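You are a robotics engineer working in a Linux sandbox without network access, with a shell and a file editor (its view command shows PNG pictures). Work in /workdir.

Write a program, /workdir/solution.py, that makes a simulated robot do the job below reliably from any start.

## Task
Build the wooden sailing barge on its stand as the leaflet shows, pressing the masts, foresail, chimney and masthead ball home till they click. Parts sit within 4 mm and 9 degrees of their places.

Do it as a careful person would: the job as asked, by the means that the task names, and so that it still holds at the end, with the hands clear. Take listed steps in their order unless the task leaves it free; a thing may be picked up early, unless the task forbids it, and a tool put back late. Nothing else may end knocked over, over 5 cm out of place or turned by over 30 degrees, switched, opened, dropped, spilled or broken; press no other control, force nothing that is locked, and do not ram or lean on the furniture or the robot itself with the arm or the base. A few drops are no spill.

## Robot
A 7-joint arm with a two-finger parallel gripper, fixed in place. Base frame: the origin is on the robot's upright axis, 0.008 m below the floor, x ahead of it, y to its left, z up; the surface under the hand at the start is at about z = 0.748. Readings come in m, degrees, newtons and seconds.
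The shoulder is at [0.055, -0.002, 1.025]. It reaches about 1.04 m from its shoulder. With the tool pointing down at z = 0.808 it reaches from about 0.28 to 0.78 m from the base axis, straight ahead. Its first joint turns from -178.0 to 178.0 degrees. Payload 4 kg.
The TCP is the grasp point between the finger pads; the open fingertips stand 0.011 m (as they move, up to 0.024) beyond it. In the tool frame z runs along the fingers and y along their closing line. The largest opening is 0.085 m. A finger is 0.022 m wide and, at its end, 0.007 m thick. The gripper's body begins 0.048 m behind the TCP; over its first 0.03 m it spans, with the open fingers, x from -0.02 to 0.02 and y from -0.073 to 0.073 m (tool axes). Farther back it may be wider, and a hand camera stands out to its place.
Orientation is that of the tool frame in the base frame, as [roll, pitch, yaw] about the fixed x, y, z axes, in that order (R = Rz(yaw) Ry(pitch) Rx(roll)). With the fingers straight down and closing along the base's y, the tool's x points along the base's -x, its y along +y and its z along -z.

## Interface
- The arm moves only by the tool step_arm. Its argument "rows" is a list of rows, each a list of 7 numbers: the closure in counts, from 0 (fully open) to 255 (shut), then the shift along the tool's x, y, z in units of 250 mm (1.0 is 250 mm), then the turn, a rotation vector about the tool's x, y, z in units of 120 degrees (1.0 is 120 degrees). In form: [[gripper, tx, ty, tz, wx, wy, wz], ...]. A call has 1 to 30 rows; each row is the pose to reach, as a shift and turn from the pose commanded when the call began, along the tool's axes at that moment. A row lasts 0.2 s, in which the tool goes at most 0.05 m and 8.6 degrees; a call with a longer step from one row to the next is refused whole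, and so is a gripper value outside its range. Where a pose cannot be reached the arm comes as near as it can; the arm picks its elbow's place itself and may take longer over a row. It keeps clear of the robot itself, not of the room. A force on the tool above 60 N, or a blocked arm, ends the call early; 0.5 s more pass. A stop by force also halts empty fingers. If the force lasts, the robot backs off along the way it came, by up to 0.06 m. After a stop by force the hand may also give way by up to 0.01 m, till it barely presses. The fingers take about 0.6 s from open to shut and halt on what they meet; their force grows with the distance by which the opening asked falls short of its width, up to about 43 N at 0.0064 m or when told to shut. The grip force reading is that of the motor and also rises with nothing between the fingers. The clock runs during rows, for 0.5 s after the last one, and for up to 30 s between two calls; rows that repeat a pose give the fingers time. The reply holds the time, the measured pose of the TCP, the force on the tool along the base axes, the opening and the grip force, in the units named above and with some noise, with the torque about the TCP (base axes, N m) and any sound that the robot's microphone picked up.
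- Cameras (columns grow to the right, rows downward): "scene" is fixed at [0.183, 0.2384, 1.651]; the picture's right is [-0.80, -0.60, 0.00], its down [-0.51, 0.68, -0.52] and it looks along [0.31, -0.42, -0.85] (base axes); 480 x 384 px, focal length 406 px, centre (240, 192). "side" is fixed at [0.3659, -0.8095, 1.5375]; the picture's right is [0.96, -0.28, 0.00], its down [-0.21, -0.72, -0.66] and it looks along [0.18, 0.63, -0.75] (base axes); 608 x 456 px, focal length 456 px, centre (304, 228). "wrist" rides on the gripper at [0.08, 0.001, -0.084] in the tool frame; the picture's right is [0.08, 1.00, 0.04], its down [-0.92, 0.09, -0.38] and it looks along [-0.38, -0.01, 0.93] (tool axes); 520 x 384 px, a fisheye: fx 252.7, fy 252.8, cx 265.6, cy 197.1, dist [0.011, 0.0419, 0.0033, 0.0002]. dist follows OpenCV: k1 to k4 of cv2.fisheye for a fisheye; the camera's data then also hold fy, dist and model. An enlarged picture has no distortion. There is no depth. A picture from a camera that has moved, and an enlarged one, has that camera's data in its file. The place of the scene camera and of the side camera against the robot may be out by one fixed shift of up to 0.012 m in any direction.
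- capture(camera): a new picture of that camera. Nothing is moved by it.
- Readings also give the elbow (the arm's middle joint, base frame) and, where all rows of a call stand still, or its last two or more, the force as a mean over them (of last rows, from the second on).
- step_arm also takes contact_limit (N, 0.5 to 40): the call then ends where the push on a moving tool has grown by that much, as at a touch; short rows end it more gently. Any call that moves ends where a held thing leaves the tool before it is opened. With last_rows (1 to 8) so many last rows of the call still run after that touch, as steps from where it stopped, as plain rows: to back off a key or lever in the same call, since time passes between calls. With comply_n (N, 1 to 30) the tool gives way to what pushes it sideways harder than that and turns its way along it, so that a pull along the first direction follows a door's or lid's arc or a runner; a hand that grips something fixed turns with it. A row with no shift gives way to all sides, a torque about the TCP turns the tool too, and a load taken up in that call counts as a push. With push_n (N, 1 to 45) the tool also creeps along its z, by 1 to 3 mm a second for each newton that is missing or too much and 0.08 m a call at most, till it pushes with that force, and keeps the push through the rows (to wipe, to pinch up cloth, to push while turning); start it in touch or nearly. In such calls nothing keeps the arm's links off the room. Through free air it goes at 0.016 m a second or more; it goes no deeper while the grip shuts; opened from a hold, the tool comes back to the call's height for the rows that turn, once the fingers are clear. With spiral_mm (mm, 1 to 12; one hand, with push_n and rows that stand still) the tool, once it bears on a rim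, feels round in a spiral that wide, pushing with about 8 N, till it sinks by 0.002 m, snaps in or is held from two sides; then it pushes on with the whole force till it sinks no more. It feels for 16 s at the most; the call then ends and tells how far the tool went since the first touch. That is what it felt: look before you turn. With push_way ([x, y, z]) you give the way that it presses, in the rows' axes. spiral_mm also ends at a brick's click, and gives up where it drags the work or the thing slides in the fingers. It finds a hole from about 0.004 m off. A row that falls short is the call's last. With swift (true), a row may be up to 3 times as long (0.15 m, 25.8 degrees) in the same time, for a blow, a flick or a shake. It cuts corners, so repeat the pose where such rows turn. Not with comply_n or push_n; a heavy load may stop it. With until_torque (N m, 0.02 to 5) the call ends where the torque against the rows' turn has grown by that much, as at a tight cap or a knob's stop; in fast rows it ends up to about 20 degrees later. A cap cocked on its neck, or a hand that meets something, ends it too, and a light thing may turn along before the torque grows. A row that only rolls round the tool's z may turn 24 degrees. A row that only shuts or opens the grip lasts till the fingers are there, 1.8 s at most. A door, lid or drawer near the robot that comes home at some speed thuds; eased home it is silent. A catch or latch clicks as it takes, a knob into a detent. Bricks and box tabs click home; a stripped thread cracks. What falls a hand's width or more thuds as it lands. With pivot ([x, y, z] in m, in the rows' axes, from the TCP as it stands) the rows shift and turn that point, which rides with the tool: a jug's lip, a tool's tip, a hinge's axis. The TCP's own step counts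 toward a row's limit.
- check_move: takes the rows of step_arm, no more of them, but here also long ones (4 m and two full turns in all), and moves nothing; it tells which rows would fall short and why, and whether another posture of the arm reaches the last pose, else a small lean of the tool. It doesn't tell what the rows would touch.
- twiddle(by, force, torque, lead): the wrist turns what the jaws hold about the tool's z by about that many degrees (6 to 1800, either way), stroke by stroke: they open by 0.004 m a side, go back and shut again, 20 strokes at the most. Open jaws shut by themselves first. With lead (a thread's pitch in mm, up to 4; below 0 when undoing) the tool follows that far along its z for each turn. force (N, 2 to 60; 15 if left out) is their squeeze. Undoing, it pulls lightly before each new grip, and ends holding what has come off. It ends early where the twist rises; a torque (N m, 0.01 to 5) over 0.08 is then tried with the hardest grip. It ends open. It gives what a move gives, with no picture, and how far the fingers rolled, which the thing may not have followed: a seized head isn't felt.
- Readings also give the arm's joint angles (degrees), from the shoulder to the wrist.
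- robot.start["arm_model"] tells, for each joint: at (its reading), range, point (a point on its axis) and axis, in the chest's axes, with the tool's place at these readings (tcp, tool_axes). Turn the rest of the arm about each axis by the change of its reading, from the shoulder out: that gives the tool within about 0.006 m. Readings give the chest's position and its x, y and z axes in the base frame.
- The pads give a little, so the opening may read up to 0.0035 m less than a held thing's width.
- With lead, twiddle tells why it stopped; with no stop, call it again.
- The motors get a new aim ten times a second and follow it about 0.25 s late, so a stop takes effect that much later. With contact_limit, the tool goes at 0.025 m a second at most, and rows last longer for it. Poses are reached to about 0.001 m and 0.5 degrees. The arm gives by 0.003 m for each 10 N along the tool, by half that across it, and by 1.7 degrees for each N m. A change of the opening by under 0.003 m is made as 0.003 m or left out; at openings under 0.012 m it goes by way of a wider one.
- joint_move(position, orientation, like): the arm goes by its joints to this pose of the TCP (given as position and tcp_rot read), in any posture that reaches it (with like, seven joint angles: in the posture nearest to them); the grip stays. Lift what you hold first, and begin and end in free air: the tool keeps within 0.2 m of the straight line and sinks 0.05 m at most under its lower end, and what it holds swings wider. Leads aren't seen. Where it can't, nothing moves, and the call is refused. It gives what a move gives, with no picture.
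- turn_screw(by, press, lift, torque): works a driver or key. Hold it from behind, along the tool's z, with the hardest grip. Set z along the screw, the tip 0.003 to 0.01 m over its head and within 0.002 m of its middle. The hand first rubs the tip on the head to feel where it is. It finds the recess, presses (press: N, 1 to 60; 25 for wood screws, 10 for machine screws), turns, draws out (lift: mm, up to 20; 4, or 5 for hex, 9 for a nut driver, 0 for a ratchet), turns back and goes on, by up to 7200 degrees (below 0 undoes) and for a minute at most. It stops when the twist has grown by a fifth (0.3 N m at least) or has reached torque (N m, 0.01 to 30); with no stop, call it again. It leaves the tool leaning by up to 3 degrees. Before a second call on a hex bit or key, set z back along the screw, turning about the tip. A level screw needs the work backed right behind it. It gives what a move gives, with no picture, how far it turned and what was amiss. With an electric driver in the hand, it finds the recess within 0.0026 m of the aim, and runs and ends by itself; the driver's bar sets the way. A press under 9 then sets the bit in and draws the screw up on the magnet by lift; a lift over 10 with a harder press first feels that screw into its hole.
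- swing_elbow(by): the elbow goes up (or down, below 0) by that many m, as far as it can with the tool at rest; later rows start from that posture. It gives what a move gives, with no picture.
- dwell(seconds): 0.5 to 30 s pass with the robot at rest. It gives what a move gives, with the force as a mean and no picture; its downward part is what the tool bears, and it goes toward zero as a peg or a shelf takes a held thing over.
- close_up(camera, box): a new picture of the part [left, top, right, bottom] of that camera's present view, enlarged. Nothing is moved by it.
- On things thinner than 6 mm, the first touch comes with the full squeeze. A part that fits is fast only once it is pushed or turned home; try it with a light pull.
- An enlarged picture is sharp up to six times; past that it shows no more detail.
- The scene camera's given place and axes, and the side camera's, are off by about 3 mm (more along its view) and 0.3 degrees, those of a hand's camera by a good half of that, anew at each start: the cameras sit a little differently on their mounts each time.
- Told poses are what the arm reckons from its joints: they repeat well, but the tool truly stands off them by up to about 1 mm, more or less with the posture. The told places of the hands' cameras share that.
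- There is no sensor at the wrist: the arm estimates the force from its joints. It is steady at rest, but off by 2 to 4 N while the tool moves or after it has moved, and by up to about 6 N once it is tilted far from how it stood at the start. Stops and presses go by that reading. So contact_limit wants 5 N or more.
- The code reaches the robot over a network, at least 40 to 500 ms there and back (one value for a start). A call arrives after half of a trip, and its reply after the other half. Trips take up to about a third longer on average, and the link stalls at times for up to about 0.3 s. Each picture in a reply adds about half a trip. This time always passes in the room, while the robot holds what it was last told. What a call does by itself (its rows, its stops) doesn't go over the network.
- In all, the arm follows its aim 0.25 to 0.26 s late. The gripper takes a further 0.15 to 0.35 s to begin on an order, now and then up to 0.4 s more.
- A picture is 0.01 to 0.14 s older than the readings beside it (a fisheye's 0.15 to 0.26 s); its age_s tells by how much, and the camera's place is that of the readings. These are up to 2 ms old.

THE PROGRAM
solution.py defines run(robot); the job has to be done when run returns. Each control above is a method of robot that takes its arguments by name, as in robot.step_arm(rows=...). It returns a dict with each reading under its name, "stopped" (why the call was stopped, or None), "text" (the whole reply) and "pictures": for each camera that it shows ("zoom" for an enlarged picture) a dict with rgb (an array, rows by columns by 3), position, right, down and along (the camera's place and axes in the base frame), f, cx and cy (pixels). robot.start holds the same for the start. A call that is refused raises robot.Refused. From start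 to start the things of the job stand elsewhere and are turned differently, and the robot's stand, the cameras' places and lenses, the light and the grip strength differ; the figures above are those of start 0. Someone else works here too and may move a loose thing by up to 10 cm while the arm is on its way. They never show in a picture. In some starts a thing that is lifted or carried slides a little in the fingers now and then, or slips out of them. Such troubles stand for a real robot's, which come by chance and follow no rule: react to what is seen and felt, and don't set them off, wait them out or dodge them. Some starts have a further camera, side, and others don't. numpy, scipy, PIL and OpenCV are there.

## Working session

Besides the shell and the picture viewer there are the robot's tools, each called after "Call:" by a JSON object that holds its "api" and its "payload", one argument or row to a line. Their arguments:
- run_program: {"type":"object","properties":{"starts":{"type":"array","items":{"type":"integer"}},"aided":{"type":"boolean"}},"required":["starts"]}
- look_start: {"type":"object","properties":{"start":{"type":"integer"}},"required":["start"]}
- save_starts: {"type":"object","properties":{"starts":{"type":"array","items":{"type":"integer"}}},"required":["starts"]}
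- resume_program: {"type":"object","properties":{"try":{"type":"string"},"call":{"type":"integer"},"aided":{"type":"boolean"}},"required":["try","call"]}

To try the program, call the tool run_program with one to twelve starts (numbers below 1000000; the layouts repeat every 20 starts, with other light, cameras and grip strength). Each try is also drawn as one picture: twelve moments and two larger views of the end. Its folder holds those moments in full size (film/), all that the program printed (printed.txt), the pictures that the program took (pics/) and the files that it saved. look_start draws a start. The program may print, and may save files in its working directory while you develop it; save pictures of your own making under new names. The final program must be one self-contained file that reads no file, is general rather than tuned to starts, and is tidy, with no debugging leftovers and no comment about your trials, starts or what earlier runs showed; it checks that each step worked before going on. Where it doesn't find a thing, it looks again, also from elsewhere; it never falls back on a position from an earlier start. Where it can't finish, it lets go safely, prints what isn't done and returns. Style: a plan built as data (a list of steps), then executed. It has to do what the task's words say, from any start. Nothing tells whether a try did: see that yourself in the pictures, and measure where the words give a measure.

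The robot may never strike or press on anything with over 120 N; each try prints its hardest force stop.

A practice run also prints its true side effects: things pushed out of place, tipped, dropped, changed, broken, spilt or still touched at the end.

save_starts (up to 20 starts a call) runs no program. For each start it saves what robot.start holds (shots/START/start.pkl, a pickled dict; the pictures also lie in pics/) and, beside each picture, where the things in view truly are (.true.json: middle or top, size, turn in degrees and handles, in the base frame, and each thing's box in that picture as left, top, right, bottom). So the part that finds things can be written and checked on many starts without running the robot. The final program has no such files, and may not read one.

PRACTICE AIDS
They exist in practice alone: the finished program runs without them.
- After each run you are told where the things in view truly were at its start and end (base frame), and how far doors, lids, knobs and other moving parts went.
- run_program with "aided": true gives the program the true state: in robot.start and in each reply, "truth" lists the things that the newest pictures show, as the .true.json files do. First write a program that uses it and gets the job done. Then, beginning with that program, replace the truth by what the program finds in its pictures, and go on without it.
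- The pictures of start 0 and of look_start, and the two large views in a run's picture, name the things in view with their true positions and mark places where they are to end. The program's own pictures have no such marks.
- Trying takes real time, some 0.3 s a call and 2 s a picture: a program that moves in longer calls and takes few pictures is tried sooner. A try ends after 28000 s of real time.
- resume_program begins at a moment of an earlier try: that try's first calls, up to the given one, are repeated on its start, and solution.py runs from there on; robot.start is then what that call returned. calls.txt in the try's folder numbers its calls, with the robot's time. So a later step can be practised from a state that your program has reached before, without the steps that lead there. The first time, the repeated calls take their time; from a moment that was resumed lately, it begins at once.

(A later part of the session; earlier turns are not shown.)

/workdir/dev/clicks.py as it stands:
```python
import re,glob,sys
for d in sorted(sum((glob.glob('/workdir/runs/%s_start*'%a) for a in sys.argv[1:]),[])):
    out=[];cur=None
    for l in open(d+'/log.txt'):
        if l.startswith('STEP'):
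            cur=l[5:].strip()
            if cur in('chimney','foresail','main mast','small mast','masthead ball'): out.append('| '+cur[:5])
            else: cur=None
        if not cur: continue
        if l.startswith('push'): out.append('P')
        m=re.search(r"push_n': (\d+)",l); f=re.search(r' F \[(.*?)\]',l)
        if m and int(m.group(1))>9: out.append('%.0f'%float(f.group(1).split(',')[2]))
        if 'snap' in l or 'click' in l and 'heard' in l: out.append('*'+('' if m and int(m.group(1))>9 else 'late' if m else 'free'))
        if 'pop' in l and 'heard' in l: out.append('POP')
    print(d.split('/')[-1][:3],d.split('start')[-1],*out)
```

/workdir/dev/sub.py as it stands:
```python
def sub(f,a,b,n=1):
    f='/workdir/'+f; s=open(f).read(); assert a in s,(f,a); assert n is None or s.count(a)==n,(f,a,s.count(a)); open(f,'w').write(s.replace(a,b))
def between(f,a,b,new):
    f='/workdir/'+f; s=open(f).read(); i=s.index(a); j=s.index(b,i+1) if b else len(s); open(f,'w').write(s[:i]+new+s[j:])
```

```bash
cd /workdir && cat src/d_arm.py && cat src/b_kit.py
```

```text
# ---------------------------------------------------------------- the arm and the hand

UPPER_ARM, FOREARM, WRIST_TO_TCP = 420.8, 314.3, 309.5
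FULL_OPENING = 85.2
SLACK, COCKING_COST = 8.0, 4.0
DOWNWARD = turn(X, 180)


class Trouble(Exception):
    """A step did not work out as intended."""


class Cramped(Trouble):
    """No grasp has room."""


class Lost(Trouble):
    """A step cannot be done however often it is tried."""


def ramp(value, start, end):
    """Nothing up to start, rising to one at end, and infinite beyond."""
    share = (value - start) / (end - start)
    return np.where(share > 1, np.inf, np.maximum(share, 0) ** 2)


def fingertip(opening):
    """How far the fingertips stand beyond the TCP."""
    return np.sqrt(57.5 ** 2 - (opening / 2 - 5.7) ** 2) - 32.8


def finger_boxes(opening):
    half, tip = opening / 2, fingertip(opening)
    boxes = np.array([(-11, 11, half, half + 7.5, tip - 38, tip), (-8, 8, half, half + 14, tip - 45, tip - 4),
                      (-20, 20, min(half + 2, 8), half + 32, -60, tip - 38)]).reshape(-1, 3, 2)
    return np.concatenate([boxes, np.sort(boxes * [[1], [-1], [1]])])


def box_corners(boxes):
    return np.stack([boxes[:, range(3), ends] for ends in itertools.product((0, 1), repeat=3)], 1)


class Arm:
    """Moves the tool, and knows which poses suit the arm and how much room the hand takes."""

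    def __init__(self, robot):
        self.robot = robot
        self.clicked, self.cocked = False, False
        self.note(robot.start)
        self.aim, self.rests = self.tool, 1
        self.closure = 0.0
        self.shoulder = (np.array(robot.start["chest position"]) + robot.start["arm_model"]["point"][0] * (X + Y)) * 1000
        x, y, z = apply(inverse(self.tool), np.array(robot.start["pictures"]["wrist"]["position"]) * 1000)
        self.body = np.array([(-22, 22, -75, 75, -95, -46), (-41, 41, -48, 48, -145, -62), (-52, 52, -52, 52, -350, -138),
                              (35, 96, -50, 50, -176, -128), (-63, -35, -18, 18, -125, -75),
                              (35, x + 26, y - 21, y + 21, -128, z + 13)]).reshape(-1, 3, 2)

    def note(self, reply):
        self.tool = pose(np.array(reply["position"]) * 1000,
                         Rotation.from_euler("xyz", reply["tcp_rot"], degrees=True).as_matrix())
        self.opening, self.force = reply["opening"] * 1000, np.array(reply["force"])
        self.joints, self.elbow = np.array(reply["joint angles"]), np.array(reply["elbow"]) * 1000
        self.stopped, heard = bool(reply.get("stopped")), str(reply.get("heard"))
        self.clicked = "snap" in heard or "click" in heard or (self.clicked and "pop" not in heard)

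    def boxes(self, opening):
        return np.concatenate([finger_boxes(opening), self.body])

    def joints_for(self, tools, cocked):
        """The joint angles for one or more tool poses, with the elbow up and the wrist drooping or cocked back."""
        def twist(a, b, axis):
            return np.arctan2((np.cross(a, b) * axis).sum(-1), (a * b).sum(-1))

        ahead = tools[..., :3, 2]
        x, y, z = np.moveaxis(tools[..., :3, 3] - WRIST_TO_TCP * ahead - self.shoulder, -1, 0)
        bearing, out = np.arctan2(y, x), np.hypot(x, y)
        bend = np.arccos(np.clip((out ** 2 + z ** 2 - UPPER_ARM ** 2 - FOREARM ** 2) / (2 * UPPER_ARM * FOREARM), -1, 1))
        stoop = np.arctan2(out, z) - np.arctan2(FOREARM * np.sin(bend), UPPER_ARM + FOREARM * np.cos(bend))
        outward = np.stack([np.cos(bearing), np.sin(bearing), 0 * x], -1)
        forearm = np.sin(stoop + bend)[..., None] * outward + np.cos(stoop + bend)[..., None] * Z
        hinge = unit(np.cross(forearm, ahead)) * (-1 if cocked else 1)
        return np.degrees(np.stack([bearing, stoop, 0 * x, bend, twist(np.cross(Z, outward), hinge, -forearm),
                                    twist(forearm, ahead, hinge), twist(hinge, -tools[..., :3, 1], -ahead)], -1))

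    def strain(self, tools, slack=0.0, cocked=False):
        """Zero for easy poses, growing towards the arm's limits, and infinite beyond; slack widens the limits."""
        _, stoop, _, bend, *wrist = np.moveaxis(self.joints_for(tools, cocked), -1, 0)
        swivel, flex, roll = np.abs(wrist)
        ranges = [(bend, 50, 20), (bend, 118, 133 + 3 * cocked), (stoop + bend, 170, 190 + 8 * cocked), (swivel, 90, 135),
                  (flex, 32, 14), (flex, 96, 110), (roll, 115, 155)]
        return 1.5 * sum(ramp(value, easy, limit + slack * np.sign(limit - easy)) for value, easy, limit in ranges)

    def polar(self, tool):
        """Bearing, radius and height of a pose, the tool's lean and its spin, all as seen from the shoulder."""
        x, y, _ = tool[:3, 3] - self.shoulder
        bearing = np.degrees(np.arctan2(y, x))
        rotation = turn(Z, -bearing) @ tool[:3, :3]
        lean = turn_onto(-Z, rotation[:, 2])
        front = lean.T @ rotation[:, 0]
        spin = np.degrees(np.arctan2(front[1], front[0]))
        spin += 360 * np.round((self.joints_for(tool, self.cocked)[6] - spin) / 360)
        return np.r_[bearing, np.hypot(x, y), tool[2, 3], turn_vector(lean)[:2], spin]

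    def from_polar(self, values):
        bearing, radius, height, roll, pitch, spin = np.atleast_2d(values).T
        swing = Rotation.from_rotvec(bearing[:, None] * Z, degrees=True)
        lean = Rotation.from_rotvec(np.c_[roll, pitch, 0 * roll], degrees=True)
        return pose(swing.apply(np.c_[radius, 0 * radius, height]) + self.shoulder * (X + Y),
                    (swing * lean * Rotation.from_rotvec(spin[:, None] * Z, degrees=True)).as_matrix() @ DOWNWARD)

    def follow(self, poses, **options):
        """Takes the tool through the poses, one a row, and lets it settle; tells whether it got to the last."""
        poses = list(poses) + [poses[-1]] * 2
        for rows in np.array_split(poses, (len(poses) - 1) // 30 + 1):
            steps = inverse(self.aim) @ rows
            reply = self.robot.step_arm(rows=[np.r_[self.closure, T[:3, 3] / 250, turn_vector(T[:3, :3]) / 120].tolist()
                                              for T in steps], **options)
            self.note(reply)
            self.aim = self.aim @ steps[-1]
            shift, swing = apart(self.aim, self.tool)
            if reply["stopped"] or shift > 6 or swing > 3 or "push_n" in options:
                self.aim, self.rests = self.tool, 0
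                return False
            self.rests += 1
            self.aim = between(self.aim, self.tool, max(1 / self.rests, 0.25 if shift < 1.3 else 1))
        return True

    def move(self, goal, stride=25.0, **options):
        shift, swing = apart(self.aim, goal)
        count = int(max(shift / stride, swing / 7.5)) + 1
        return self.follow([between(self.aim, goal, (k + 1) / count) for k in range(count)], **options)

    def touch_down(self, goal, near):
        """Goes gently towards a pose, a little more firmly after each touch; tells whether it came that near."""
        for limit in (6, 9, 12):
            self.move(goal, 3.0, contact_limit=limit)
            if apart(self.tool, goal)[0] < near:
                return True
        return False

    def press(self, forces, floor, foot=None, slant=np.zeros(3), **options):
        """Pushes straight down with one force after another, till it clicks, sinks to a floor or tips; eases off.

        Under load the arm bends aside, which jams a peg: so the tool is steered back and stirred a little,
        or rocked about the peg's foot where that is given.
        """
        way, origin, unloaded, steered = (unit(slant - Z) @ self.aim[:3, :3]).tolist(), self.tool[:3, 3], self.force, np.zeros(3)
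        if foot is None:
            sways = [pose(shift) for shift in at_height(circle(2.0, sides=10), 0)]
        else:
            roll = min(2.0, 180 / (self.tool - foot)[2, 3])
            sways = [foot @ turned_about(inverse(foot), 8 * Z, turn(X, roll * np.sin(phase)) @ turn(Z, 4 * np.sin(2 * phase)))
                     for phase in np.arange(20) * np.pi / 10]
        for count, force in enumerate(forces):
            tipping = np.linalg.norm(steered) > 11 or (foot is None and np.linalg.norm((self.force - unloaded)[:2]) > 7)
            if self.clicked or self.tool[2, 3] < floor or tipping or (count and self.stopped):
                break
            back = (origin - self.tool[:3, 3]).clip(-3, 3) * (X + Y)
            rows = np.array([pose(), pose(), *(sways if count else []), pose()]) @ shifted(self.aim, back)
            self.follow(rows, push_n=force, push_way=way, **options)
            origin, steered = origin if count else self.tool[:3, 3], steered + back
        self.follow([shifted(self.aim, -share * steered) for share in (0.3, 0.5, 0.6, 0.6, 0.6, 0.6)], push_n=4, push_way=way)
        aside = (self.force - unloaded) * (X + Y)
        if np.linalg.norm(aside) > 4:
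            self.follow([shifted(self.aim, 0.5 * aside)], push_n=4, push_way=way)

    def raise_elbow(self):
        if abs(self.joints[2]) > 30:
            self.note(self.robot.swing_elbow(by=0.3))
            self.aim, self.rests = self.tool, 1

    def jump(self, goal, cocked=False):
        """Goes by the joints, ending with the elbow up."""
        self.note(self.robot.joint_move(position=(goal[:3, 3] / 1000).tolist(), like=self.joints_for(goal, cocked).tolist(),
                                        orientation=Rotation.from_matrix(goal[:3, :3]).as_euler("xyz", degrees=True).tolist()))
        self.aim, self.rests, self.cocked = self.tool, 1, cocked

    def set_fingers(self, opening):
        closure = float(np.clip((FULL_OPENING - opening) / FULL_OPENING * 255, 0, 255))
        if closure != self.closure:
            self.closure = closure
            self.follow([self.aim])


# ---------------------------------------------------------------- the kit and the plan
# The hull's frame has its origin on the deck, x towards the bow and y to port. A seated part has the
# same axes, with its origin at the foot of its hole or post. The kit's true size is measured on the hull.

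WATER, TABLE, STAND = -49.6, -58.3, 104.0
BOARD, RIM = (-342.5, 326.0, -199.8, 123.6), 10.4
HOLDERS = {"main mast": (303, 76.7, 21.7), "foresail": (303, -9.5, 19.7), "small mast": (-243, 76.7, 19.7)}
ROUND = 24

Grip = namedtuple("Grip", "axis box cost", defaults=[0.0])
Design = namedtuple("Design", "pieces turns lead grips drops", defaults=[(0,)])
Step = namedtuple("Step", "part host place clicks")


def hull_pieces():
    side = [(-166, 34.5), (-132.45, 44.1), (-94.2, 47.95), (78.25, 47.95), (111.75, 42.2), (137.6, 30.65),
            (157, 16.1), (169, 3)]
    deck = np.array([(x, -y) for x, y in side] + side[::-1])
    pieces = [stack("wood", (deck * (0.9, 0.8), -30), (deck, 0))]
    for x, y in ((-155.4, 0), (11.16, 38.3), (11.16, -38.3)):
        pieces.append(peg(square, 6.78, 3.27, x, y, 0, 19.2, 2.83))
    for (x, height), y in itertools.product(((-88.36, 19.24), (118.38, 17.3)), (-15.3, 15.3)):
        pieces.append(peg(circle, 5.63, 2.47, x, y, 0, height, 3.7))
    for x, outer, inner in ((-122.83, 16, 10.85), (45.63, 17.9, 12.77), (143.28, 16, 10.85)):
        pieces += [prism("green", square(outer, x), 0, 17.3), mouth(square(inner, x), 17.3)]
    for x0, x1 in ((-58.15, 24.96), (67.21, 96.75)):
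        foot, top = oblong(x0, x1, -16.66, 16.66), oblong(x0 + 1.9, x1 - 1.9, -14.75, 14.75)
        pieces.append(stack("wood", (foot, 0), (foot, 3.65), (top, 6.9)))
    return pieces


def board_pieces():
    """The board first, then the hull's stand, the masts' holders and the bare posts."""
    pieces = [prism("wood", oblong(*BOARD), TABLE, WATER), prism("wood", oblong(-STAND, STAND, -46, 46), WATER, -40)]
    pieces += [prism("wood", square(side, x, y), WATER, WATER + 23) for x, y, side in HOLDERS.values()]
    pieces.append(prism("wood", square(7.7, -243), WATER, WATER + 30))
    for x, y, offset in ((-264.5, -96, 4), (-242, -158, 0), (293.5, -158, 0)):
        pieces += [prism("wood", square(16, x, y), WATER, WATER + 34),
                   peg(square, 6.75, 3.3, x + offset, y, WATER + 34, WATER + 52, 2.8)]
    return pieces + [mouth(oblong(*np.add(BOARD, (RIM, -RIM, RIM, -RIM))), WATER)]


def leeboard(side):
    blade = [(8.53, 14.58), (-8.94, 14.58), (-63.02, -2.51), (-66.65, -13.62), (-57.52, -26.41), (8.53, 1.91)]
    inner, joint, outer = side * np.array([-8.55, 10.45, 16.15])
    return Design([prism("wood", oblong(-8.53, 8.53, *sorted((inner, joint))), 0, 14.87), mouth(square(7.56), 14.87),
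                   mouth(square(9.2), 0), plate("wood", blade, joint, outer)], 1, 19.2,
                  [Grip(Y, (-8.5, 8.5, inner, outer, 0, 14.8)), Grip(X, (-8.53, 8.53, inner, joint, 0, 14.8), 0.2),
                   Grip(turn(Y, -20.4) @ Z, (-40, -8, joint, outer, -2.9, 18.0), 0.5)])


def mast_grips(side, z0, z1, axes=(X, Y)):
    return [Grip(axis, (-side / 2, side / 2, -side / 2, side / 2, z0, z1)) for axis in axes]


def corner_grips(z):
    """A thin mast that has fallen over can be pinched with the fingertips' corners."""
    return [Grip(X, (-3.85, 3.85, *span, z - 3, z + 3), 3.0) for span in ((0.3, 3.85), (-3.85, -0.3))]


# turns: in how many turns about z a part looks alike. lead: how far it slides to its seat.
# drops: how far short of its seat it may be let go.
# A grip closes along its axis on two faces of its box, which is turned with a slanting axis.
KIT = {
    "port leeboard": leeboard(1),
    "starboard leeboard": leeboard(-1),
    "rudder": Design(
        [prism("white", oblong(-11.86, 8.56, -8.56, 8.56), 0, 14.9), mouth(square(7.5), 14.9), mouth(square(9.2), 0),
         plate("white", [(-12, -28.47), (-12, 14.54), (-19.08, 14.54), (-41.93, -13.89), (-41.93, -28.47)], -3.73, 3.73)],
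        1, 19.2, [Grip(Y, (-11.8, 8.5, -8.56, 8.56, 0, 14.9)), Grip(X, (-41.93, -12, -3.7, 3.7, -28.4, -13.9), 0.5),
                  Grip(Z, (-11.8, 8.5, -8.5, 8.5, 0, 14.9))]),
    "windlass": Design(
        [prism("blue", oblong(-8.52, 8.52, *span), 0, 18.82) for span in ((8.75, 21.9), (-21.9, -8.75))]
        + [plate("blue", circle(13.37, 0, 10.85), -8.75, 8.75)]
        + [mouth(circle(width, 0, y), z) for y in (-15.3, 15.3) for width, z in ((8.6, 0), (7.07, 18.82))],
        2, 17.3, [Grip(Y, (-8.5, 8.5, -21.9, 21.9, 0, 18.8)), Grip(X, (-8.52, 8.52, 8.8, 21.9, 0, 18.8), 0.3)]),
    "short hatch cover": Design(
        [prism("green", oblong(-18.9, 18.9, -20.78, 20.78), 0, 15.05), mouth(oblong(-15.5, 15.5, -17.4, 17.4), 0),
         peg(circle, 12.26, 5.57, 0, 0, 15.05, 27.87, 7.25)],
        2, 6.9, [Grip(axis, (-18.9, 18.9, -20.78, 20.78, 0, 15)) for axis in (X, Y)]),
    "long hatch cover": Design(
        [prism("green", oblong(-45.62, 45.62, -20.76, 20.76), 0, 15), mouth(oblong(-42.2, 42.2, -17.4, 17.4), 0)]
        + [peg(circle, 5.67, 2.5, 22.6 * k, 0, 15, 28.7, 3.45) for k in (-1.5, -0.5, 0.5, 1.5)],
        2, 6.9, [Grip(Y, (x - 15, x + 15, -20.76, 20.76, 0, 15)) for x in (0, 25)] + [Grip(Z, (-12, 12, 13, 20.7, 0, 15), 0.5)]),
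    "deck cabin": Design(
        [prism("white", oblong(-19.07, 19.07, -24.84, 24.84), 0, 20.42), peg(circle, 5.64, 2.54, 0, 0, 20.42, 31.24, 3.64)]
        + [mouth(circle(width, 0, y), z) for y in (-15.33, 15.33) for width, z in ((8.5, 0), (6.94, 20.42))]
        + [porthole(8.2, x, y, 10.8) for x in (-9.58, 9.58) for y in (-24.84, 24.84)],
        2, 19.2, [Grip(axis, (-19.07, 19.07, -24.84, 24.84, 0, 20.4)) for axis in (X, Y)]),
    "barrel": Design(
        [turned("wood", (15.83, 0), (18.64, 4.6), (19.13, 11.5), (18.64, 18.4), (15.83, 23.02)),
         turned("black", (17.8, 2.9), (18.73, 4.78)), turned("black", (18.73, 18.24), (17.8, 20.12)),
         mouth(circle(8.4), 0), mouth(circle(6.8), 23.02)],
        ROUND, 13.7, [Grip(Y, (-2, 2, -9.55, 9.55, 5, 18)), Grip(Z, (-7, 7, -6, 6, 0, 23.02), 0.5)], (0, 5.5)),
    "lifebuoy": Design(
        [Piece(np.array([at_height(circle(24.44 + 10.6 * np.cos(a), sides=24), 5.3 + 5.3 * np.sin(a))
                         for a in np.linspace(0, 2 * np.pi, 17)]), "striped", "ring")],
        ROUND, 12.8, [Grip(Y, (-2, 2, -17.5, 17.5, 2, 8.6))]),
    "chimney": Design(
        [prism("black", circle(13.47), 0, 22.16), prism("black", circle(16.35), 22.16, 26.04),
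         mouth(circle(8.1), 0), mouth(circle(6.54), 26.04)],
        ROUND, 10.8, [Grip(Y, (-2, 2, -8.17, 8.17, 14, 26)), Grip(Z, (-7, 7, -6, 6, 0, 26.04), 0.5)]),
    "foresail": Design(
        [prism("wood", square(7.67), 0, 44),
         plate("white", [(-3.8, 33.45), (-3.8, 43.3), (-81.35, 121.6), (-74.5, 35.3)], -1.82, 1.82)],
        1, 17.3, mast_grips(7.67, 24, 44, [Y]) + mast_grips(7.67, 15, 33, [X]) + corner_grips(24)
        + [Grip(Y, (-42, -24, -1.82, 1.82, 44, 62), 1.5), Grip(Y, (-77, -59, -1.82, 1.82, 78, 96), 1.8)]),
    "main mast": Design(
        [prism("wood", square(9.6), 0, 124.6), prism("wood", square(15.24), 124.6, 127.5),
         prism("wood", square(7.72), 127.5, 160.9), peg(circle, 5.75, 2.6, 0, 0, 160.9, 172, 3.66),
         plate("rust", [(-4.8, 44.9), (-4.8, 121), (-84.3, 128.6), (-107.2, 42.9)], -1.84, 1.84)],
        1, 17.3, mast_grips(7.72, 130, 160) + mast_grips(9.6, 85, 115, [Y]) + mast_grips(9.6, 26, 44, [X])),
    "small mast": Design(
        [prism("wood", square(7.71), 0, 100),
         plate("rust", [(-3.85, 37.9), (-3.85, 87.3), (-44.1, 102.6), (-57.5, 35.9)], -1.84, 1.84)],
        1, 17.3, mast_grips(7.71, 72, 100, [Y]) + mast_grips(7.71, 88, 100, [X]) + mast_grips(7.71, 19, 37, [X])
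        + corner_grips(28) + corner_grips(97)),
    "topsail": Design(
        [prism("wood", square(15.13), 0, 33), mouth(square(8.52), 33), mouth(square(10.1), 0),
         plate("ochre", [(-7.56, 33), (-81.8, 6.44), (-7.56, 1.08)], -1.82, 1.82)],
        1, 44.5, mast_grips(15.13, 8, 33, [Y]) + [Grip(X, (-7.56, 7.56, *span, 16, 24), 1.5) for span in ((4.5, 7.5), (-7.5, -4.5))]
        + [Grip(Z, (-7.5, 7.5, -7.5, 7.5, 0, 33)), Grip(Y, (-40, -22, -1.82, 1.82, 6, 22), 2.5),
           Grip(Y, (-58, -40, -1.82, 1.82, 5, 16), 3.0)]),
    "masthead ball": Design(
        [turned("red", (13, 0), (18.2, 3.9), (18.8, 8.6), (16.6, 13.35), (13.9, 15.8), (9.9, 17.7), (4.9, 18.8)),
         mouth(circle(8), 0)],
        ROUND, 8.0, [Grip(Y, (-2, 2, -9.4, 9.4, 2, 12))]),
}

PLAN = [
    Step("port leeboard", "hull", (11.16, 38.3, 0), False),
    Step("starboard leeboard", "hull", (11.16, -38.3, 0), False),
    Step("rudder", "hull", (-155.4, 0, 0), False),
    Step("windlass", "hull", (118.38, 0, 0), False),
    Step("short hatch cover", "hull", (81.98, 0, 0), False),
    Step("long hatch cover", "hull", (-16.6, 0, 0), False),
    Step("deck cabin", "hull", (-88.36, 0, 0), False),
    Step("barrel", "long hatch cover", (-33.9, 0, 15), False),
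    Step("barrel", "long hatch cover", (-11.3, 0, 15), False),
    Step("barrel", "long hatch cover", (11.3, 0, 15), False),
    Step("barrel", "long hatch cover", (33.9, 0, 15), False),
    Step("lifebuoy", "short hatch cover", (0, 0, 15.05), False),
    Step("chimney", "deck cabin", (0, 0, 20.42), True),
    Step("foresail", "hull", (143.28, 0, 0), True),
    Step("main mast", "hull", (45.63, 0, 0), True),
    Step("small mast", "hull", (-122.83, 0, 0), True),
    Step("topsail", "main mast", (0, 0, 127.5), False),
    Step("masthead ball", "main mast", (0, 0, 164), True),
]
```

```bash
cd /workdir && cat /tmp/extra.py | tail -40; grep -n "PUSH_GAP" src/*.py; grep -n -A16 "^def pushes_of" src/g_grasp.py; grep -n -A16 "^def find_boat_again" src/*.py
```

```text
def run(robot):
    import pickle,zlib,base64
    st,B,H,k,m,sm,parts,i=pickle.loads(zlib.decompress(base64.b64decode(b'eJzt1nuclHW5APBdLnIRPZVpaIqrYK0X1gUxQbN3c8tRlkVByxuIs7vDzuKys+0MAhqKILeajhdeTplpaqZhiJIX9EjOGionL5hmomRewBAlA7W8Ypy5LWGd5YCdj+ef7/eP2ff9XZ/neX/vzE7vtqCte0le+bSwPN0jmUq0tsYawpHpbqnYlFR4eqy0pCR1dFllRWXv1kSyKdWUaDm67KzKiiFDhh11WK552JFHHlY2qGLQoKFje6fqW8e1JbLDzxo4aGi2Lz8g25u7Htt7fKKtPpafnO8YkvsYlJ2UaPvWpFz7wGzHUcUpucuxvROtsZamlsb89kOPHNy7sa0pG13buOJKuaAmJJpaUmXRlsbmWDK3xhGDKrLxDD4yt/zAowbn1jpqaMXgbNOQikGHlQ07Inc9aMjgiuzysea6xOR8QIMrjxiWHZ+Np7JyUC6dIZVHHTG2d308lkyVfSTvysrKwR1pVVQOHjKsY1R0Sj6AswYVw88vlMv7sEJmxYUrtzZuU59sw9gwXZoKIyVF6Z4du4Zjw/JI8NyKNTOqlk6PBHe33Vb2wFU3RoI31p7yzspnPxdL9yhWPT+wffz0/PytC0Wqii2xdPd82fLDtvYGz16Z88NIcE/hIpbepfBA8uMySzbM6nf3qD9tM6HYkt23+HTCSHDn4zc/ds3Ml9O7feQBbZNNn20fUyHQoBho1bDxeZH20R0Rn5J+NOuxSNXQvQvBVZ02otgSfTo/OJtM/uEVivPw3rFDf7s8Gsncc+0XR596zs2R4O1LakuPvuInsfTuH32EhfGHfGnNhn2rB26T1KbYh99Zfc9fY+ltHmZubH74po5R+/zDvFi+RB2tW8d9pHvrHttsVuyOZR9yU31qUlt2r9zL1z1ZH2uJ5S///vTTe7VMmtg6tWJcfaItVjFxUnOqKdrWFp0apvuMa4vVJ1qSqbZJ9alwfpjunh8Zpnu0NBSGzA9rSmaF1aV14ZxwdFheU1rTdVYYPzDdvSE1tTWWm9Jl/NBw3txCb9d06ZfDkSNHDt+Slf+oKUmFdfOq+wannbUk86fng6++Uf/o2JrXMgtic+vHPvd2EGa7093bmhrjqTB+QHxAbrf4F7bdqyI7e8qPru9/z+aNwUm3htl5V2c6CpGf3a0hMbllO5N/OrJqj+jy+ZnPH/6HAbtc/MfMqaO/eO28217JFLaONiey56/z2dc13v5a8s4FweLIS+d/dvErwf3D+g+/YOYfC7NLx4eRqqmn5g9Wukv9lOxdS/G4dqmfmr2LF++6Rxtj45LZY37rMQ1n7ruoZ7prW2PdP+9aO7209sXs3nPC+KHpLpMGbVvYb/9PhT2upLVnCQAAAAAAAAAAAAAAAAAAAAAAAAAAAAAAAAAAAAAAAAAAAAAAAAAAAAAAAAAAAAAAAAAAAAAAAAAAAAAAAAAAAAAAAAAAAAAAAAAAAAAAAAAAAAAAAAAAAAAAAAAAAAAAAAAAAAAAAAAAAAAAAAAAAAAAA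AAAAAAAAAAAAAAAAAAAAAAAAAAAAAAAAAAAAAAAAAAAAAAAAAAAAAAAAAAAAAAAAAAAAAAAAAAAAAAAAAAAAAAAAAAAAAAAAAAAAAAAAAAAAAAAAAAAAAAAAAAAAAAAAAAAAAAAAAAAAAAAAAAAAAAAAAAAAAAAAAAAAAAAAAAAAAAAAAAAAAAAAAAAAAAAAAAAAAAAAAAAAAAAAAAAAAAAAAAAAAAAAAAAAAAAAAAAAAAAAAAAAAAAAAAAAAAAAAAAAAAAAAAAAAAAAAAAAAAAAAAAAAAAAAAAAAAAAAAAAAAAAAAAAAAAAAAAAAAAAAAAAAAAAAAAAAAAAAAAAAAAAAAAAAAAAAAAAAAAAAAAAAAAAAAAAAAAAAAAAAAAAAAAAAAAAAAAAAAAAAAAAAAAAAAAAAAAAAAAAAAAAAAAAAAAAAAAAAAAAAAAAAAAAAAAAAAAAAAAAAAAAAAAAAAAAAAAAAAAAAAAAAAAAAAAAAAAAAAAAAAAAAAAAAAAAAAAAAAAAAAAAAAAAAAAAAAAAAAAAAAAAAAAAAAAAAAAAAAAAADwr1uworRwEabCuknp7pPbmpKpcFpYnu7Zmkg2pZoSLWH8gPiAmpJZYfwLc8LRYXlNaU3X7E3FvOq+5684+OgrHlkVnHvo29//w/ylwW9r6z51+rC3gtxi6e5tTY3x1HZm//X3qy5OHn9H5nPPrnznlLUbg7InE+N6rLwyk5/drSExeXtbf/6asw9+5FOvB/vP2jDq7n53Bl2Wdf/MZ4PVxa2jzYmWxu3MHveDEXumh68O1k/IRT4zOLB5yvk/Pez1/NbxEyJVibJ8UdJd6qeE2bvxedm7qdm7+G3FvvG5u0T/I3Ky8eYK9887divsWJYP76EfBfkc974u2LzwjSdr66qCgdX7bljzpaOLcU9MNMSaw3SP8U3JeGxqLMxm0hgblwwjwYqah27aePUv4iP+aYva6aW1PbvUdJ0Txk+Zd1zJgF7/T0cJAAAAAAAAAAAAAAAAAAAAAAAAAAAAAAAAAAAAAAAAAAAAAAAAAAAAAAAAAAAAAAAAAAAAAAAAAAAAAAAAAAAAAAAAAAAAAAAAAAAAAAAAAAAAAAAAAAAAAAAAAAAAAAAAAAAAAAAAAAAAAAAAAAAAAAAAAAAAAAAAAAAAAAAAAAAAAAAAAAAAAAAAAAAAAAAAAAAAAAAAAAAAAAAAAAAAAAAAAAAAAAAAAAAAAAAAAAAAAAAAAAAAAAAAAAAAAAAAAAAAAAAAAAAAAAAAAAAAAAAAAAAAAAAAAAAAAAAAAAAAAAAAAAAAAAAAAAAAAAAAAAAAAAAAAAAAAAAAAAAAAAAAAAAAAAAAAAAAAAAAAAAAAAAAAAAAAAAAAAAAAAAAAAAAAAAAAAAAAAAAAAAAAAAAAAAAAAAAAAAAAAAAAAAAAAAAAAAAAAAAAAAAAAAAAAAAAAAAAAAAAAAAAAAAAAAAAAAAAAAAAAAAAAAAAAAAAAAAAAAAAAAAAAAAAAAAAAAAAAAAAAAAAAAAAAAAAAAAAAAAAAAAAAAAAAAAAAAAAAAAAAAAAAAAAAAAAAAAAAAAAAAAAAAAAAAAAAAAAAAAAAAAAAAAAAAAAAAAAAAAAAAAAAAAAAAAAAAAAAAAAAAAAAAAAAAAAAAAAAAAAAAAAAAAAAAAAAAAAAAAAAAAAAAAAAAAAAAAAAAAAAAAAAAAAAAAAAAAAAAAAAAAAAAAAAAAAAAAAAAAAAAAAAAAAAAAAAAAAAAAAAAAAAAAAAAAgE/Kgmhp4SJMhXWT0t2STQ2xcFpYnu7Zmkg2pZoSLWH8gPiAmpJZYfwLc8LRYXlNaU3X7E3FvOq+Vzxy0QmZaROD/sMvmHn4iNXBMa0r5z75/NtBbq1097amxnhqO7O7P3jpoMkD12bWLT7o5ZnXvJrpCCk/u1tDYvL2tr79teSde37wQuabuw/8xdUbVwXfWvTd38dLXs0Uto42J1oatzN7wrLU/L7dXg5OrNhywIdv/yGz24sDL7v23bX52fETIlUz5x+Rk+5SPyWMVCULcWXvpmbvmqcX7rpHG2PjkmEk+Nn81LIJF74fH/FP+9X+V2ntOV1qus4J46fMO65kSZ9P+ukCAAAAAAAAAAAAAAAAAAAAAAAAAAAAAAAAAAAAAAAAAAAAAAAAAAAAAAAAAAAAAAAAAAAAAAAAAAAAAAAAAAAAAAAAAAAAAAAAAAAAAAAAAAAAAAAAAAAAAAAAAAAAAAAAAAAAAAAAAAAAAAAAAAAAAAAAAAAAAAAAAAAAAAAAAAAAAAAAAAAAAAAAAAAAAAAAAAAAAAAAAAAAAAAAAAAAAAAAAAAAAAAAAAAAAAAAAAAAAAAAAAAAAAAAAAAAAAAAAAAAAAAAAAAAAAAAAAAAAAAAA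AAAAAAAAAAAAAAAAAAAAAAAAAAAAAAAAAAAAAAAAAAAAAAAAAAAAAAAAAAAAAAAAAAAAAAAAAAAAAAAAAAAAAAAAAAAAAAAAAAAAAAAAAAAAAAAAAAAAAAAAAAAAAAAAAAAAAAAAAAAAAAAAAAAAAAAAAAAAAAAAAAAAAAAAAAAAAAAAAAAAAAAAAAAAAAAAAAAAAAAAAAAAAAAAAAAAAAAAAAAAAAAAAAAAAAAAAAAAAAAAAAAAAAAAAAAAAAAAAAAAAAAAAAAAAAAAAAAAAAAAAAAAAAAAAAAAAAAAAAAAAAAAAAAAAAAAAAAAAAAAAAAAAAAAAAAAAAAAAAAAAAAAAAAAAAAAAAAAAAAAAAAAAAAAAAAAAAAAAAAAAAAAAAAAAAAAAAAAAAAAAAAAAAAAAAAAAAAAAAAAAAAAAAAAAAAAAAAAAAAAAAAAAAAAAAAAAAAAAAAAAAAAAAAAAAAAAAAAAAAAAAAAAAAAAAAAAAAAAAAAAAAAAAAAAAAAAAAAAAAAAAAAAAAAAAAAAAAAAAAAAAAAAAAAAAAAAAAAAAAAAAAAAAAAAAAAAAAAAAAAAAAAAAAAAAAAAAAAAAAAAAAAAAAAAAAAAAAAAAAAAAAAAAAAAAAAAAAAAAAAAAAAAAAAAAAAAAAAAAAAAAAAAAAAAAAAAAAAAAAAAAAAAAAAAAAAAAAAAAAAAAAAAAAAAAAAAAAAAAAAAAAAAAAAAAAAAAAAAAAAAAAAAAAAAAAAAAAAAAAAAAAAAAAAAAAAAAAAAAAAAAAAAAAAAAAAJ+ABW98pnARpsK6SZPSvaJtE8dNTDTEmsNpYXm6SzQVjg3LI+3BtNafrOp9bKRqWPyvv7p0zMGR9tGFeZGqU75zbK4vUjX038aUZzsjVaeNyP0dE6mKPv3Z81+KLI6lu7dFWxpjuaXyq8VeLM4tXsTyreOmF1uLF7HOx1aVdOxeV/a/jW0fW1VsLV50MjYbZWuiqSXVEWWw+O5RG2b1uzvSUatIpj3R9LXGofvlFwhuOXHUjIXz+0QybauSfTeffMLWcYXu9vt2e708/Uok0zEu+K/8cqML3Q/3H9a+4fX3I5l70heWD9h1SiR4Jv+3a6F7VUvFkgcGPxwJfnxD8Mdf77dnJHg2duhvl0f3KHQ/t7L16A8uvDwS3H361GOfvag+2/3g00Nnn1FT7H7k4LOv+XyvbHfzgfFeTy2IBCv7nXTeuGcWZ5PsFp3SlOzIcWtqWy+CTdsm8eLS6UMmPvh0JNhQTOIjOWZWTXjld+MfPy4SPHrrSbtdUlsayfwp1/DVNwvdayJfH7pxyKpIsO7h026a/asvRoLVxTDy3a9O2Ct7e04ks3bM+4ueXf+VSGbR5B+ee/JtxdlrCwlHgleTr93eeO17keDkuton31i4uRBa9cJDKr8xOBrJDP/Smg37Vg/8e+Sx9C7J5qaGWD7LeQWxdNdUfWtYqM6vZ23KPshsddpuK3vgqhsjwdLf/2XO5nsGxNK9UolE87jolNjWCmU2dRRmn459ijsXwtjnH3aPBMV4Ckl0RNnRunW9WGzSpPgB8QE1JbPC+BfmhKPD8prSmm413WaH8UPTXcYPDefNLbR2jR8+cuTI4Vuy8h81JdlXdV719NT7A5+5o8uyYP24njc9vnJjcG33iz7IzD05c8Xg3guXfnt21fKpxy78zcqNmbeWHHfZrdlx//7zdT9vXHZUJvXTE6vP7vvN9meeOXVJ7KzKTOpzL3b73p6jguuvjD/yty0bg7oHqs454+W5Ha9YJzYFuW+Mfy2DacUM/lzMYJ9dChnMq7l3/djzZlc9WMzgjWIGX1lUyGCfb++z7r5Pf7P9nGIGH+xVyODGj5PB/tnTUh9tjraF83co7uqeN3eZWfvijI1BODs7qrMKPJ/N78aqmuXvZ+P53O77nffyniMzVWMmL+u65Jxg/Z/fTP0peDNz6PBFFYePGBkcm1wx8y/ZcdNa+vU/vueEzNu/vOzl6Wdsyaw66LIzX7j5nMz5DVeMOLLPhGDhh0/v/kZ23OF7Tuu336hun8AT+lrt7V/7ILvjMXW1qxbHopnPf7962Jpf9QpKrr/2mW7fKmv/j7fa6xpi0eDP7z352FvZcaMnLJh78XOxoOSih16qfuiz7XOuXHjeRff2ydT/IXHC8c/FMjPOXzTn3ey4kk//7fH+J+7VviMZZN+jdK+J0aaWsonRZKrTgq/fzitx1z5j7l2zel6nr8SjE++844XvTO70ldhSNvbNG8bO2aGCz5sTpnuOT7TFktGm5u1Ge8PC1eu+1u/e4PmJp7965RMbgx4XvXfJ0z+/OPP8EyvvX/7W7Kr3x4578J3HNmauvvyup75x2L3Bibdv+nDIK9cE8fXLvn7Cpc3t+/W7d8G0m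38cJC9c+dZxPc8Ltkw9cNHbH2wM+u/b+Fz1uh07/rloeycnRpubP351Z8UvHPXVbnM7re6+//7e4L3urq/qrLobDko/tPTsHa/ubrlI47FoQ1ldNu7thnzhDXsde3l2i/fD6+6P9pkVTJh/5YD7Tlt5X9D4vabHH59RtaR/xa3Z9kzFwU8PzY07ovTFD/vOKAue3/WUo/ukRrXPOLViTPrKp76yR893L7l2elnmpW6//GBLdtyx3x267gc7cSB6pBKt/+t5uGvpf64485frgoXN4+5/MrEuc/Mh98/49YZbMr322OWHL75wQdXq6x6tSY5ZF/Rd8dhtpU+sC5Z/vfmUGyfdklly0szvvfpeW/uyed89cfHf7gjOXZvY5cvX9w76r7np0saXNwbfv2bO4EMP2onT29w0PlY3KTF1u9Huf9leI067bmOm5pySOS+MX56Z26NwGl76xp8HvLpsdtVNs7+y/9rxy4Pj23619+nZcbWLC6fh1yOT3/ztp2LtA97rf/nBa0dmzurT/5Dj76vK/KJ4Gg77UeXSzJnzdija7LdXepe6aFtbbPuVrS3GWIw56Ij1p8v6/WXp8NlVHTEuLMS8Ndar1u961/4Tq9s7YizGHHTE+rO6Yy+7eidi3a010ZYqa47F6hLRtobthtzZb+Oi5OO7/vHnczr9bXyz/pjXMg+c1ulv4+HTHhhxww7+NuZC7t0Qqz+3rD5a19TyseKdFYRDhxzS+W/5u4c+UrXx2s2ZzuL90WV7r561E/F+OhnP1TgeTdXHy+oT58XaPlbYF7xzyEM9ftl52K8d9puxN2VPcWdhH3TyJftW7kTYu7RNamj4mLF2f3TBrudumtVprHNvOvjTw187qaqzWG9J3/GDm3Y81glfKi0p2V6cYwpvW9DxDdHxtj1y1YpXB5+99W0L7ix+Q3S8bVuO7/La9d8e2T6u8LYFBxa/ITretlu/92+VV+zE2/ap5kRL4798EqYtfWTD7vHOT0KXd2detbp0dKcn4dEZJ94b/T+s7t53bar88dGrMomfnXHXmCde31rdN85vfeGWb82uWlBz0e/HPvF6sMfcA1uvyY7rqO4vRm/efY+HTm0/oPrN59cM+tt9R2w5oH7KpaO2VvfOu196fPZOVLfn5KaWhuZoMrkj/zNkilXNdFS1/DfDn298bmtVg/WFqmY6qjp83sWLHrqkqb2uUNVgc6GqmY6qnrBin4f3+wSquteZe/+ufFbnVX354nd+9lTtmZ1Wddna2xMX7ERVP5NMRdvyvw7/2s9E37eq39zj1M6/E+pu7lX+16fO6PTULlz6k6O67sT3V4/6eNPEltj2/2XorMj7t1y8sPchnRd538sf+83y+zZnOivyrZcdfkz9rB0ucqymNBVW/Dcl0qvF')))
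    now=robot.start; robot.start=st; hand=Hand(robot); hand.note(now); hand.aim=hand.tool; hand.closure=0
    hand.mount,hand.scene_mount=m,sm; bench=hand.bench=Bench(B,k); bench.hull.pose=H
    for n,P,seated in parts:
        bench.parts.append(Thing(n,bench.shapes[n],P,1.)); bench.parts[-1].seated=seated
    part=bench.parts[i]; step=[s for s in PLAN if s.part==part.name][0]; DEVINIT(hand)
    move = cheapest([Reach(hand, part, part.pose[None], pushes_of(part.shape))])
    point_at(hand, move)
    hand.touch_down(shifted(hand.aim, -3.5 * Z), 8.0)
    top=hand.tool
    hand.move(shifted(top,25*Z))
    for d in (11,12,13,15,17,19,22,24):
        hand.follow([shifted(top,-d*Z),shifted(top,-8*Z),top,shifted(top,25*Z)])
        LOG('inspect tap',d,hand.clicked,hand.stopped,hand.tool[:3,3]-top[:3,3])
        if hand.stopped: break
    hand.set_fingers(FULL_OPENING)
    find_boat_again(hand)
    part=[p for p in bench.parts if p.name=='chimney'][0]
    move = cheapest([Reach(hand, part, part.pose[None], pushes_of(part.shape))])
    point_at(hand, move)
    hand.touch_down(shifted(hand.aim, -3.5 * Z), 8.0)
    top=hand.tool
    hand.move(shifted(top,25*Z))
    for d in (8,11,13,15,17,19):
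        hand.follow([shifted(top,-d*Z),shifted(top,-8*Z),top,shifted(top,25*Z)])
        LOG('inspect tap',d,hand.clicked,hand.stopped,hand.tool[:3,3]-top[:3,3])
        if hand.stopped: break
    hand.travel(hand.rest())
src/g_grasp.py:3:STANDOFF, LIFT, HOVER, NUDGE, PUSH_GAP = 45.0, 32.0, 6.0, 50.0, 2.5
src/g_grasp.py:58:        height = (((post - ahead * X) @ rotation[:, 2]).min() - PUSH_GAP) / rotation[2, 2]
src/g_grasp.py:61:        if overhang < -0.9 and gap(tool, finger_boxes(0), shape.skin) > PUSH_GAP - 0.1:
src/g_grasp.py:69:    foot = np.r_[cloud[:, :2].mean(0), cloud[:, 2].min() - min(hand.bench.height(cloud).min(), 0) + PUSH_GAP]
src/g_grasp.py:80:        while gap(tool, fingers, cloud, PUSH_GAP) < PUSH_GAP:
src/j_build.py:398:        hand.press(PRESSES, (move.start @ move.grasp)[2, 3] - PUSH_GAP - 5, foot)
52:def pushes_of(shape):
53-    """Tool poses in an upright part's frame with the shut fingertips just over the top of its axis."""
54-    post = shape.corners[np.hypot(*shape.corners[:, :2].T) < 9]
55-    found = []
56-    for yaw, lean, ahead in itertools.product(range(0, 360, 15), range(-30, 31, 10), range(0, 12, 2)):
57-        rotation = turn(Z, yaw) @ turn(Y, lean) @ DOWNWARD
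58-        height = (((post - ahead * X) @ rotation[:, 2]).min() - PUSH_GAP) / rotation[2, 2]
59-        tool = pose((ahead, 0, height) - fingertip(0) * rotation[:, 2], rotation)
60-        overhang = (abs(apply(inverse(tool), post[:, 2].max() * Z)[:2]) - (11, 7)).max()
61-        if overhang < -0.9 and gap(tool, finger_boxes(0), shape.skin) > PUSH_GAP - 0.1:
62-            found.append((tool, 0.0, ramp(overhang, -5, 0) + (ahead + abs(lean)) / 20))
63-    return Grasps(*map(np.array, zip(*found)))
64-
65-
66-def nudges_of(hand, part, way):
67-    """Tool poses in a lying part's frame with the shut fingertips behind it, to push it one way, or else on its top."""
68-    cloud, fingers = part.cloud(), finger_boxes(6) + [(0, 0), (0, 0), (-STANDOFF, 0)]
src/i_survey.py:49:def find_boat_again(hand):
src/i_survey.py-50-    """The board lies loose on the table and the hull on its stand: finds both where they have slid."""
src/i_survey.py-51-    bench = hand.bench
src/i_survey.py-52-    hull, board, blockers = bench.hull, bench.board, bench.blockers(bench.hull, bench.board)
src/i_survey.py-53-    whole = hand.look(hull.pose[:3, 3], 370, 380, spin=0)
src/i_survey.py-54-    support, T = place_level(board.shape, board.pose, whole, blockers=bench.blockers(board))
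src/i_survey.py-55-    LOG('refind board', support, (inverse(board.pose) @ T)[:3, 3], apart(T, board.pose)[1])  # DEV
src/i_survey.py-56-    if support > LIKELY and np.greater(apart(T, board.pose), (4, 1)).any():
src/i_survey.py-57-        board.pose = T
src/i_survey.py-58-    _, T = place_level(hull.shape, hull.pose, hand.zoom(hull.pose[:3, 3], 220), blockers=blockers)
src/i_survey.py-59-    views = [hand.look(apply(T, (x, 0, 0)), 80, 260, T[:3, :3] @ (0, 0.4, -1), 0) for x in (-110, 110)]
src/i_survey.py-60-    blockers = [(shape, T @ inverse(hull.pose) @ at) for shape, at in blockers]
src/i_survey.py-61-    T = fit_pose(hull.shape, T, views, trust((9, 9, 0.03), (0.03, 0.03, 3)), most=1500, blockers=blockers)
src/i_survey.py-62-    LOG('refind hull', edge_support(hull.shape, T, views, blockers), (inverse(hull.pose) @ T)[:3, 3], apart(T, hull.pose)[1])  # DEV
src/i_survey.py-63-    if edge_support(hull.shape, T, views, blockers) < LIKELY:
src/i_survey.py-64-        raise Trouble("the hull is not where it was")
src/i_survey.py-65-    motion = T @ inverse(hull.pose)
```

```bash
cd /workdir && python3 dev/clicks.py 027 2>&1 | cut -c1-200 | head -70; cat dev/ed.py; cat dev/inject.py
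```

```text
027 100 | chimn 10 15 20 * | fores 11 * | main  11 14 * | small 12 15 20 * | masth 11 15 20 25 31 39 *
027 101 | chimn 11 * | fores 10 10 14 20 25 * | main  *free | small 11 * | masth 10 15 20 25 31 *
027 102
027 103 | chimn 11 15 21 25 30 * | fores 11 11 16 20 25 11 15 20 25 31 37 * | main  11 14 19 24 30 * | small 11 16 20 25 * | masth 10 15 19 25 31 *
027 104 | chimn 11 15 20 25 31 38 * | fores 12 11 16 20 * | main  10 14 * | small 11 14 * | masth 10 *
027 105 | chimn 11 15 20 25 * | fores 9 10 14 20 26 31 11 15 20 25 30 37 11 14 22 26 30 11 15 20 25 30 38 11 16 20 26 32 11 15 20 26 31 11 14 17 25 31 11 15 19 25 30 12 14 19 24 29 11 16 21 25 30 10 1
027 106 | chimn 11 15 20 24 * | fores 9 * | main  12 16 18 25 30 * | small 12 14 20 25 30 * | masth 10 14 20 25 31 38 *
027 107 | chimn 11 15 20 * | fores 11 11 14 20 25 31 *late | main  10 * | small 10 * | masth 11 *
027 108 | chimn 10 * | fores 11 7 14 11 14 20 25 30 35 * | main  10 15 19 24 29 * | small 10 14 19 25 30 11 15 20 26 32 38 5 11 13 20 24 30 38 * | masth 10 15 20 *
027 109 | chimn 11 * | fores 12 * | main  10 * | small 10 14 20 * | masth 10 16 19 25 30 *
027 110 | chimn 11 15 20 * | fores 11 9 * | main  11 14 19 * | small 12 16 20 * | masth 10 15 20 24 31 *
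027 111 | chimn 11 * | fores 9 11 15 20 * | main  11 15 19 25 30 38 * | small 11 14 20 25 30 * | masth 11 15 20 25 30 38 *
exec(open('/workdir/dev/sub.py').read())
import re
def rd(f): return open('/workdir/src/'+f).read()
def wr(f,s): open('/workdir/src/'+f,'w').write(s)
def rep(f,a,b):
    s=rd(f); assert s.count(a)==1,(f,a,s.count(a)); wr(f,s.replace(a,b))
def cut(f,a,b,new):
    s=rd(f); i=s.index(a); j=s.index(b,i); wr(f,s[:i]+new+s[j:])


# ---------------------------------------------------------------- DEV: practice drops, to exercise the recovery
_INJ = {}
_hfollow = Hand.follow
def _ifollow(self, poses, **options):
    if 'rng' not in _INJ:
        rng = _INJ['rng'] = np.random.default_rng(int(abs(sum(self.robot.start['pictures']['scene']['position'])) * 1e6))
        others = list(rng.permutation([n for n in KIT if n not in HOLDERS]))
        _INJ[str(rng.choice(list(HOLDERS)))] = rng.uniform(0.2, 1)
        _INJ[others[0]] = rng.uniform(0.85, 1); _INJ[others[1]] = rng.uniform(0.2, 0.9)
    if self.held and self.held.name in _INJ and not options and len(poses) >= 6:
        k = max(1, int(_INJ.pop(self.held.name) * len(poses)))
        _hfollow(self, poses[:k])
        LOG('INJECT', self.held.name, self.bench.local(self.held.middle())); print('INJECT', self.held.name, self.bench.local(self.held.middle()).round())
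        self.closure = max(0., (FULL_OPENING - self.opening - 14) / FULL_OPENING * 255); Arm.follow(self, [self.aim])
        Arm.follow(self, [self.aim @ pose((0, 0, -20 * i)) for i in (1, 2)])
        self.closure = 255.; Arm.follow(self, [self.aim])
        return _hfollow(self, [self.aim])
    return _hfollow(self, poses, **options)
Hand.follow = _ifollow
```

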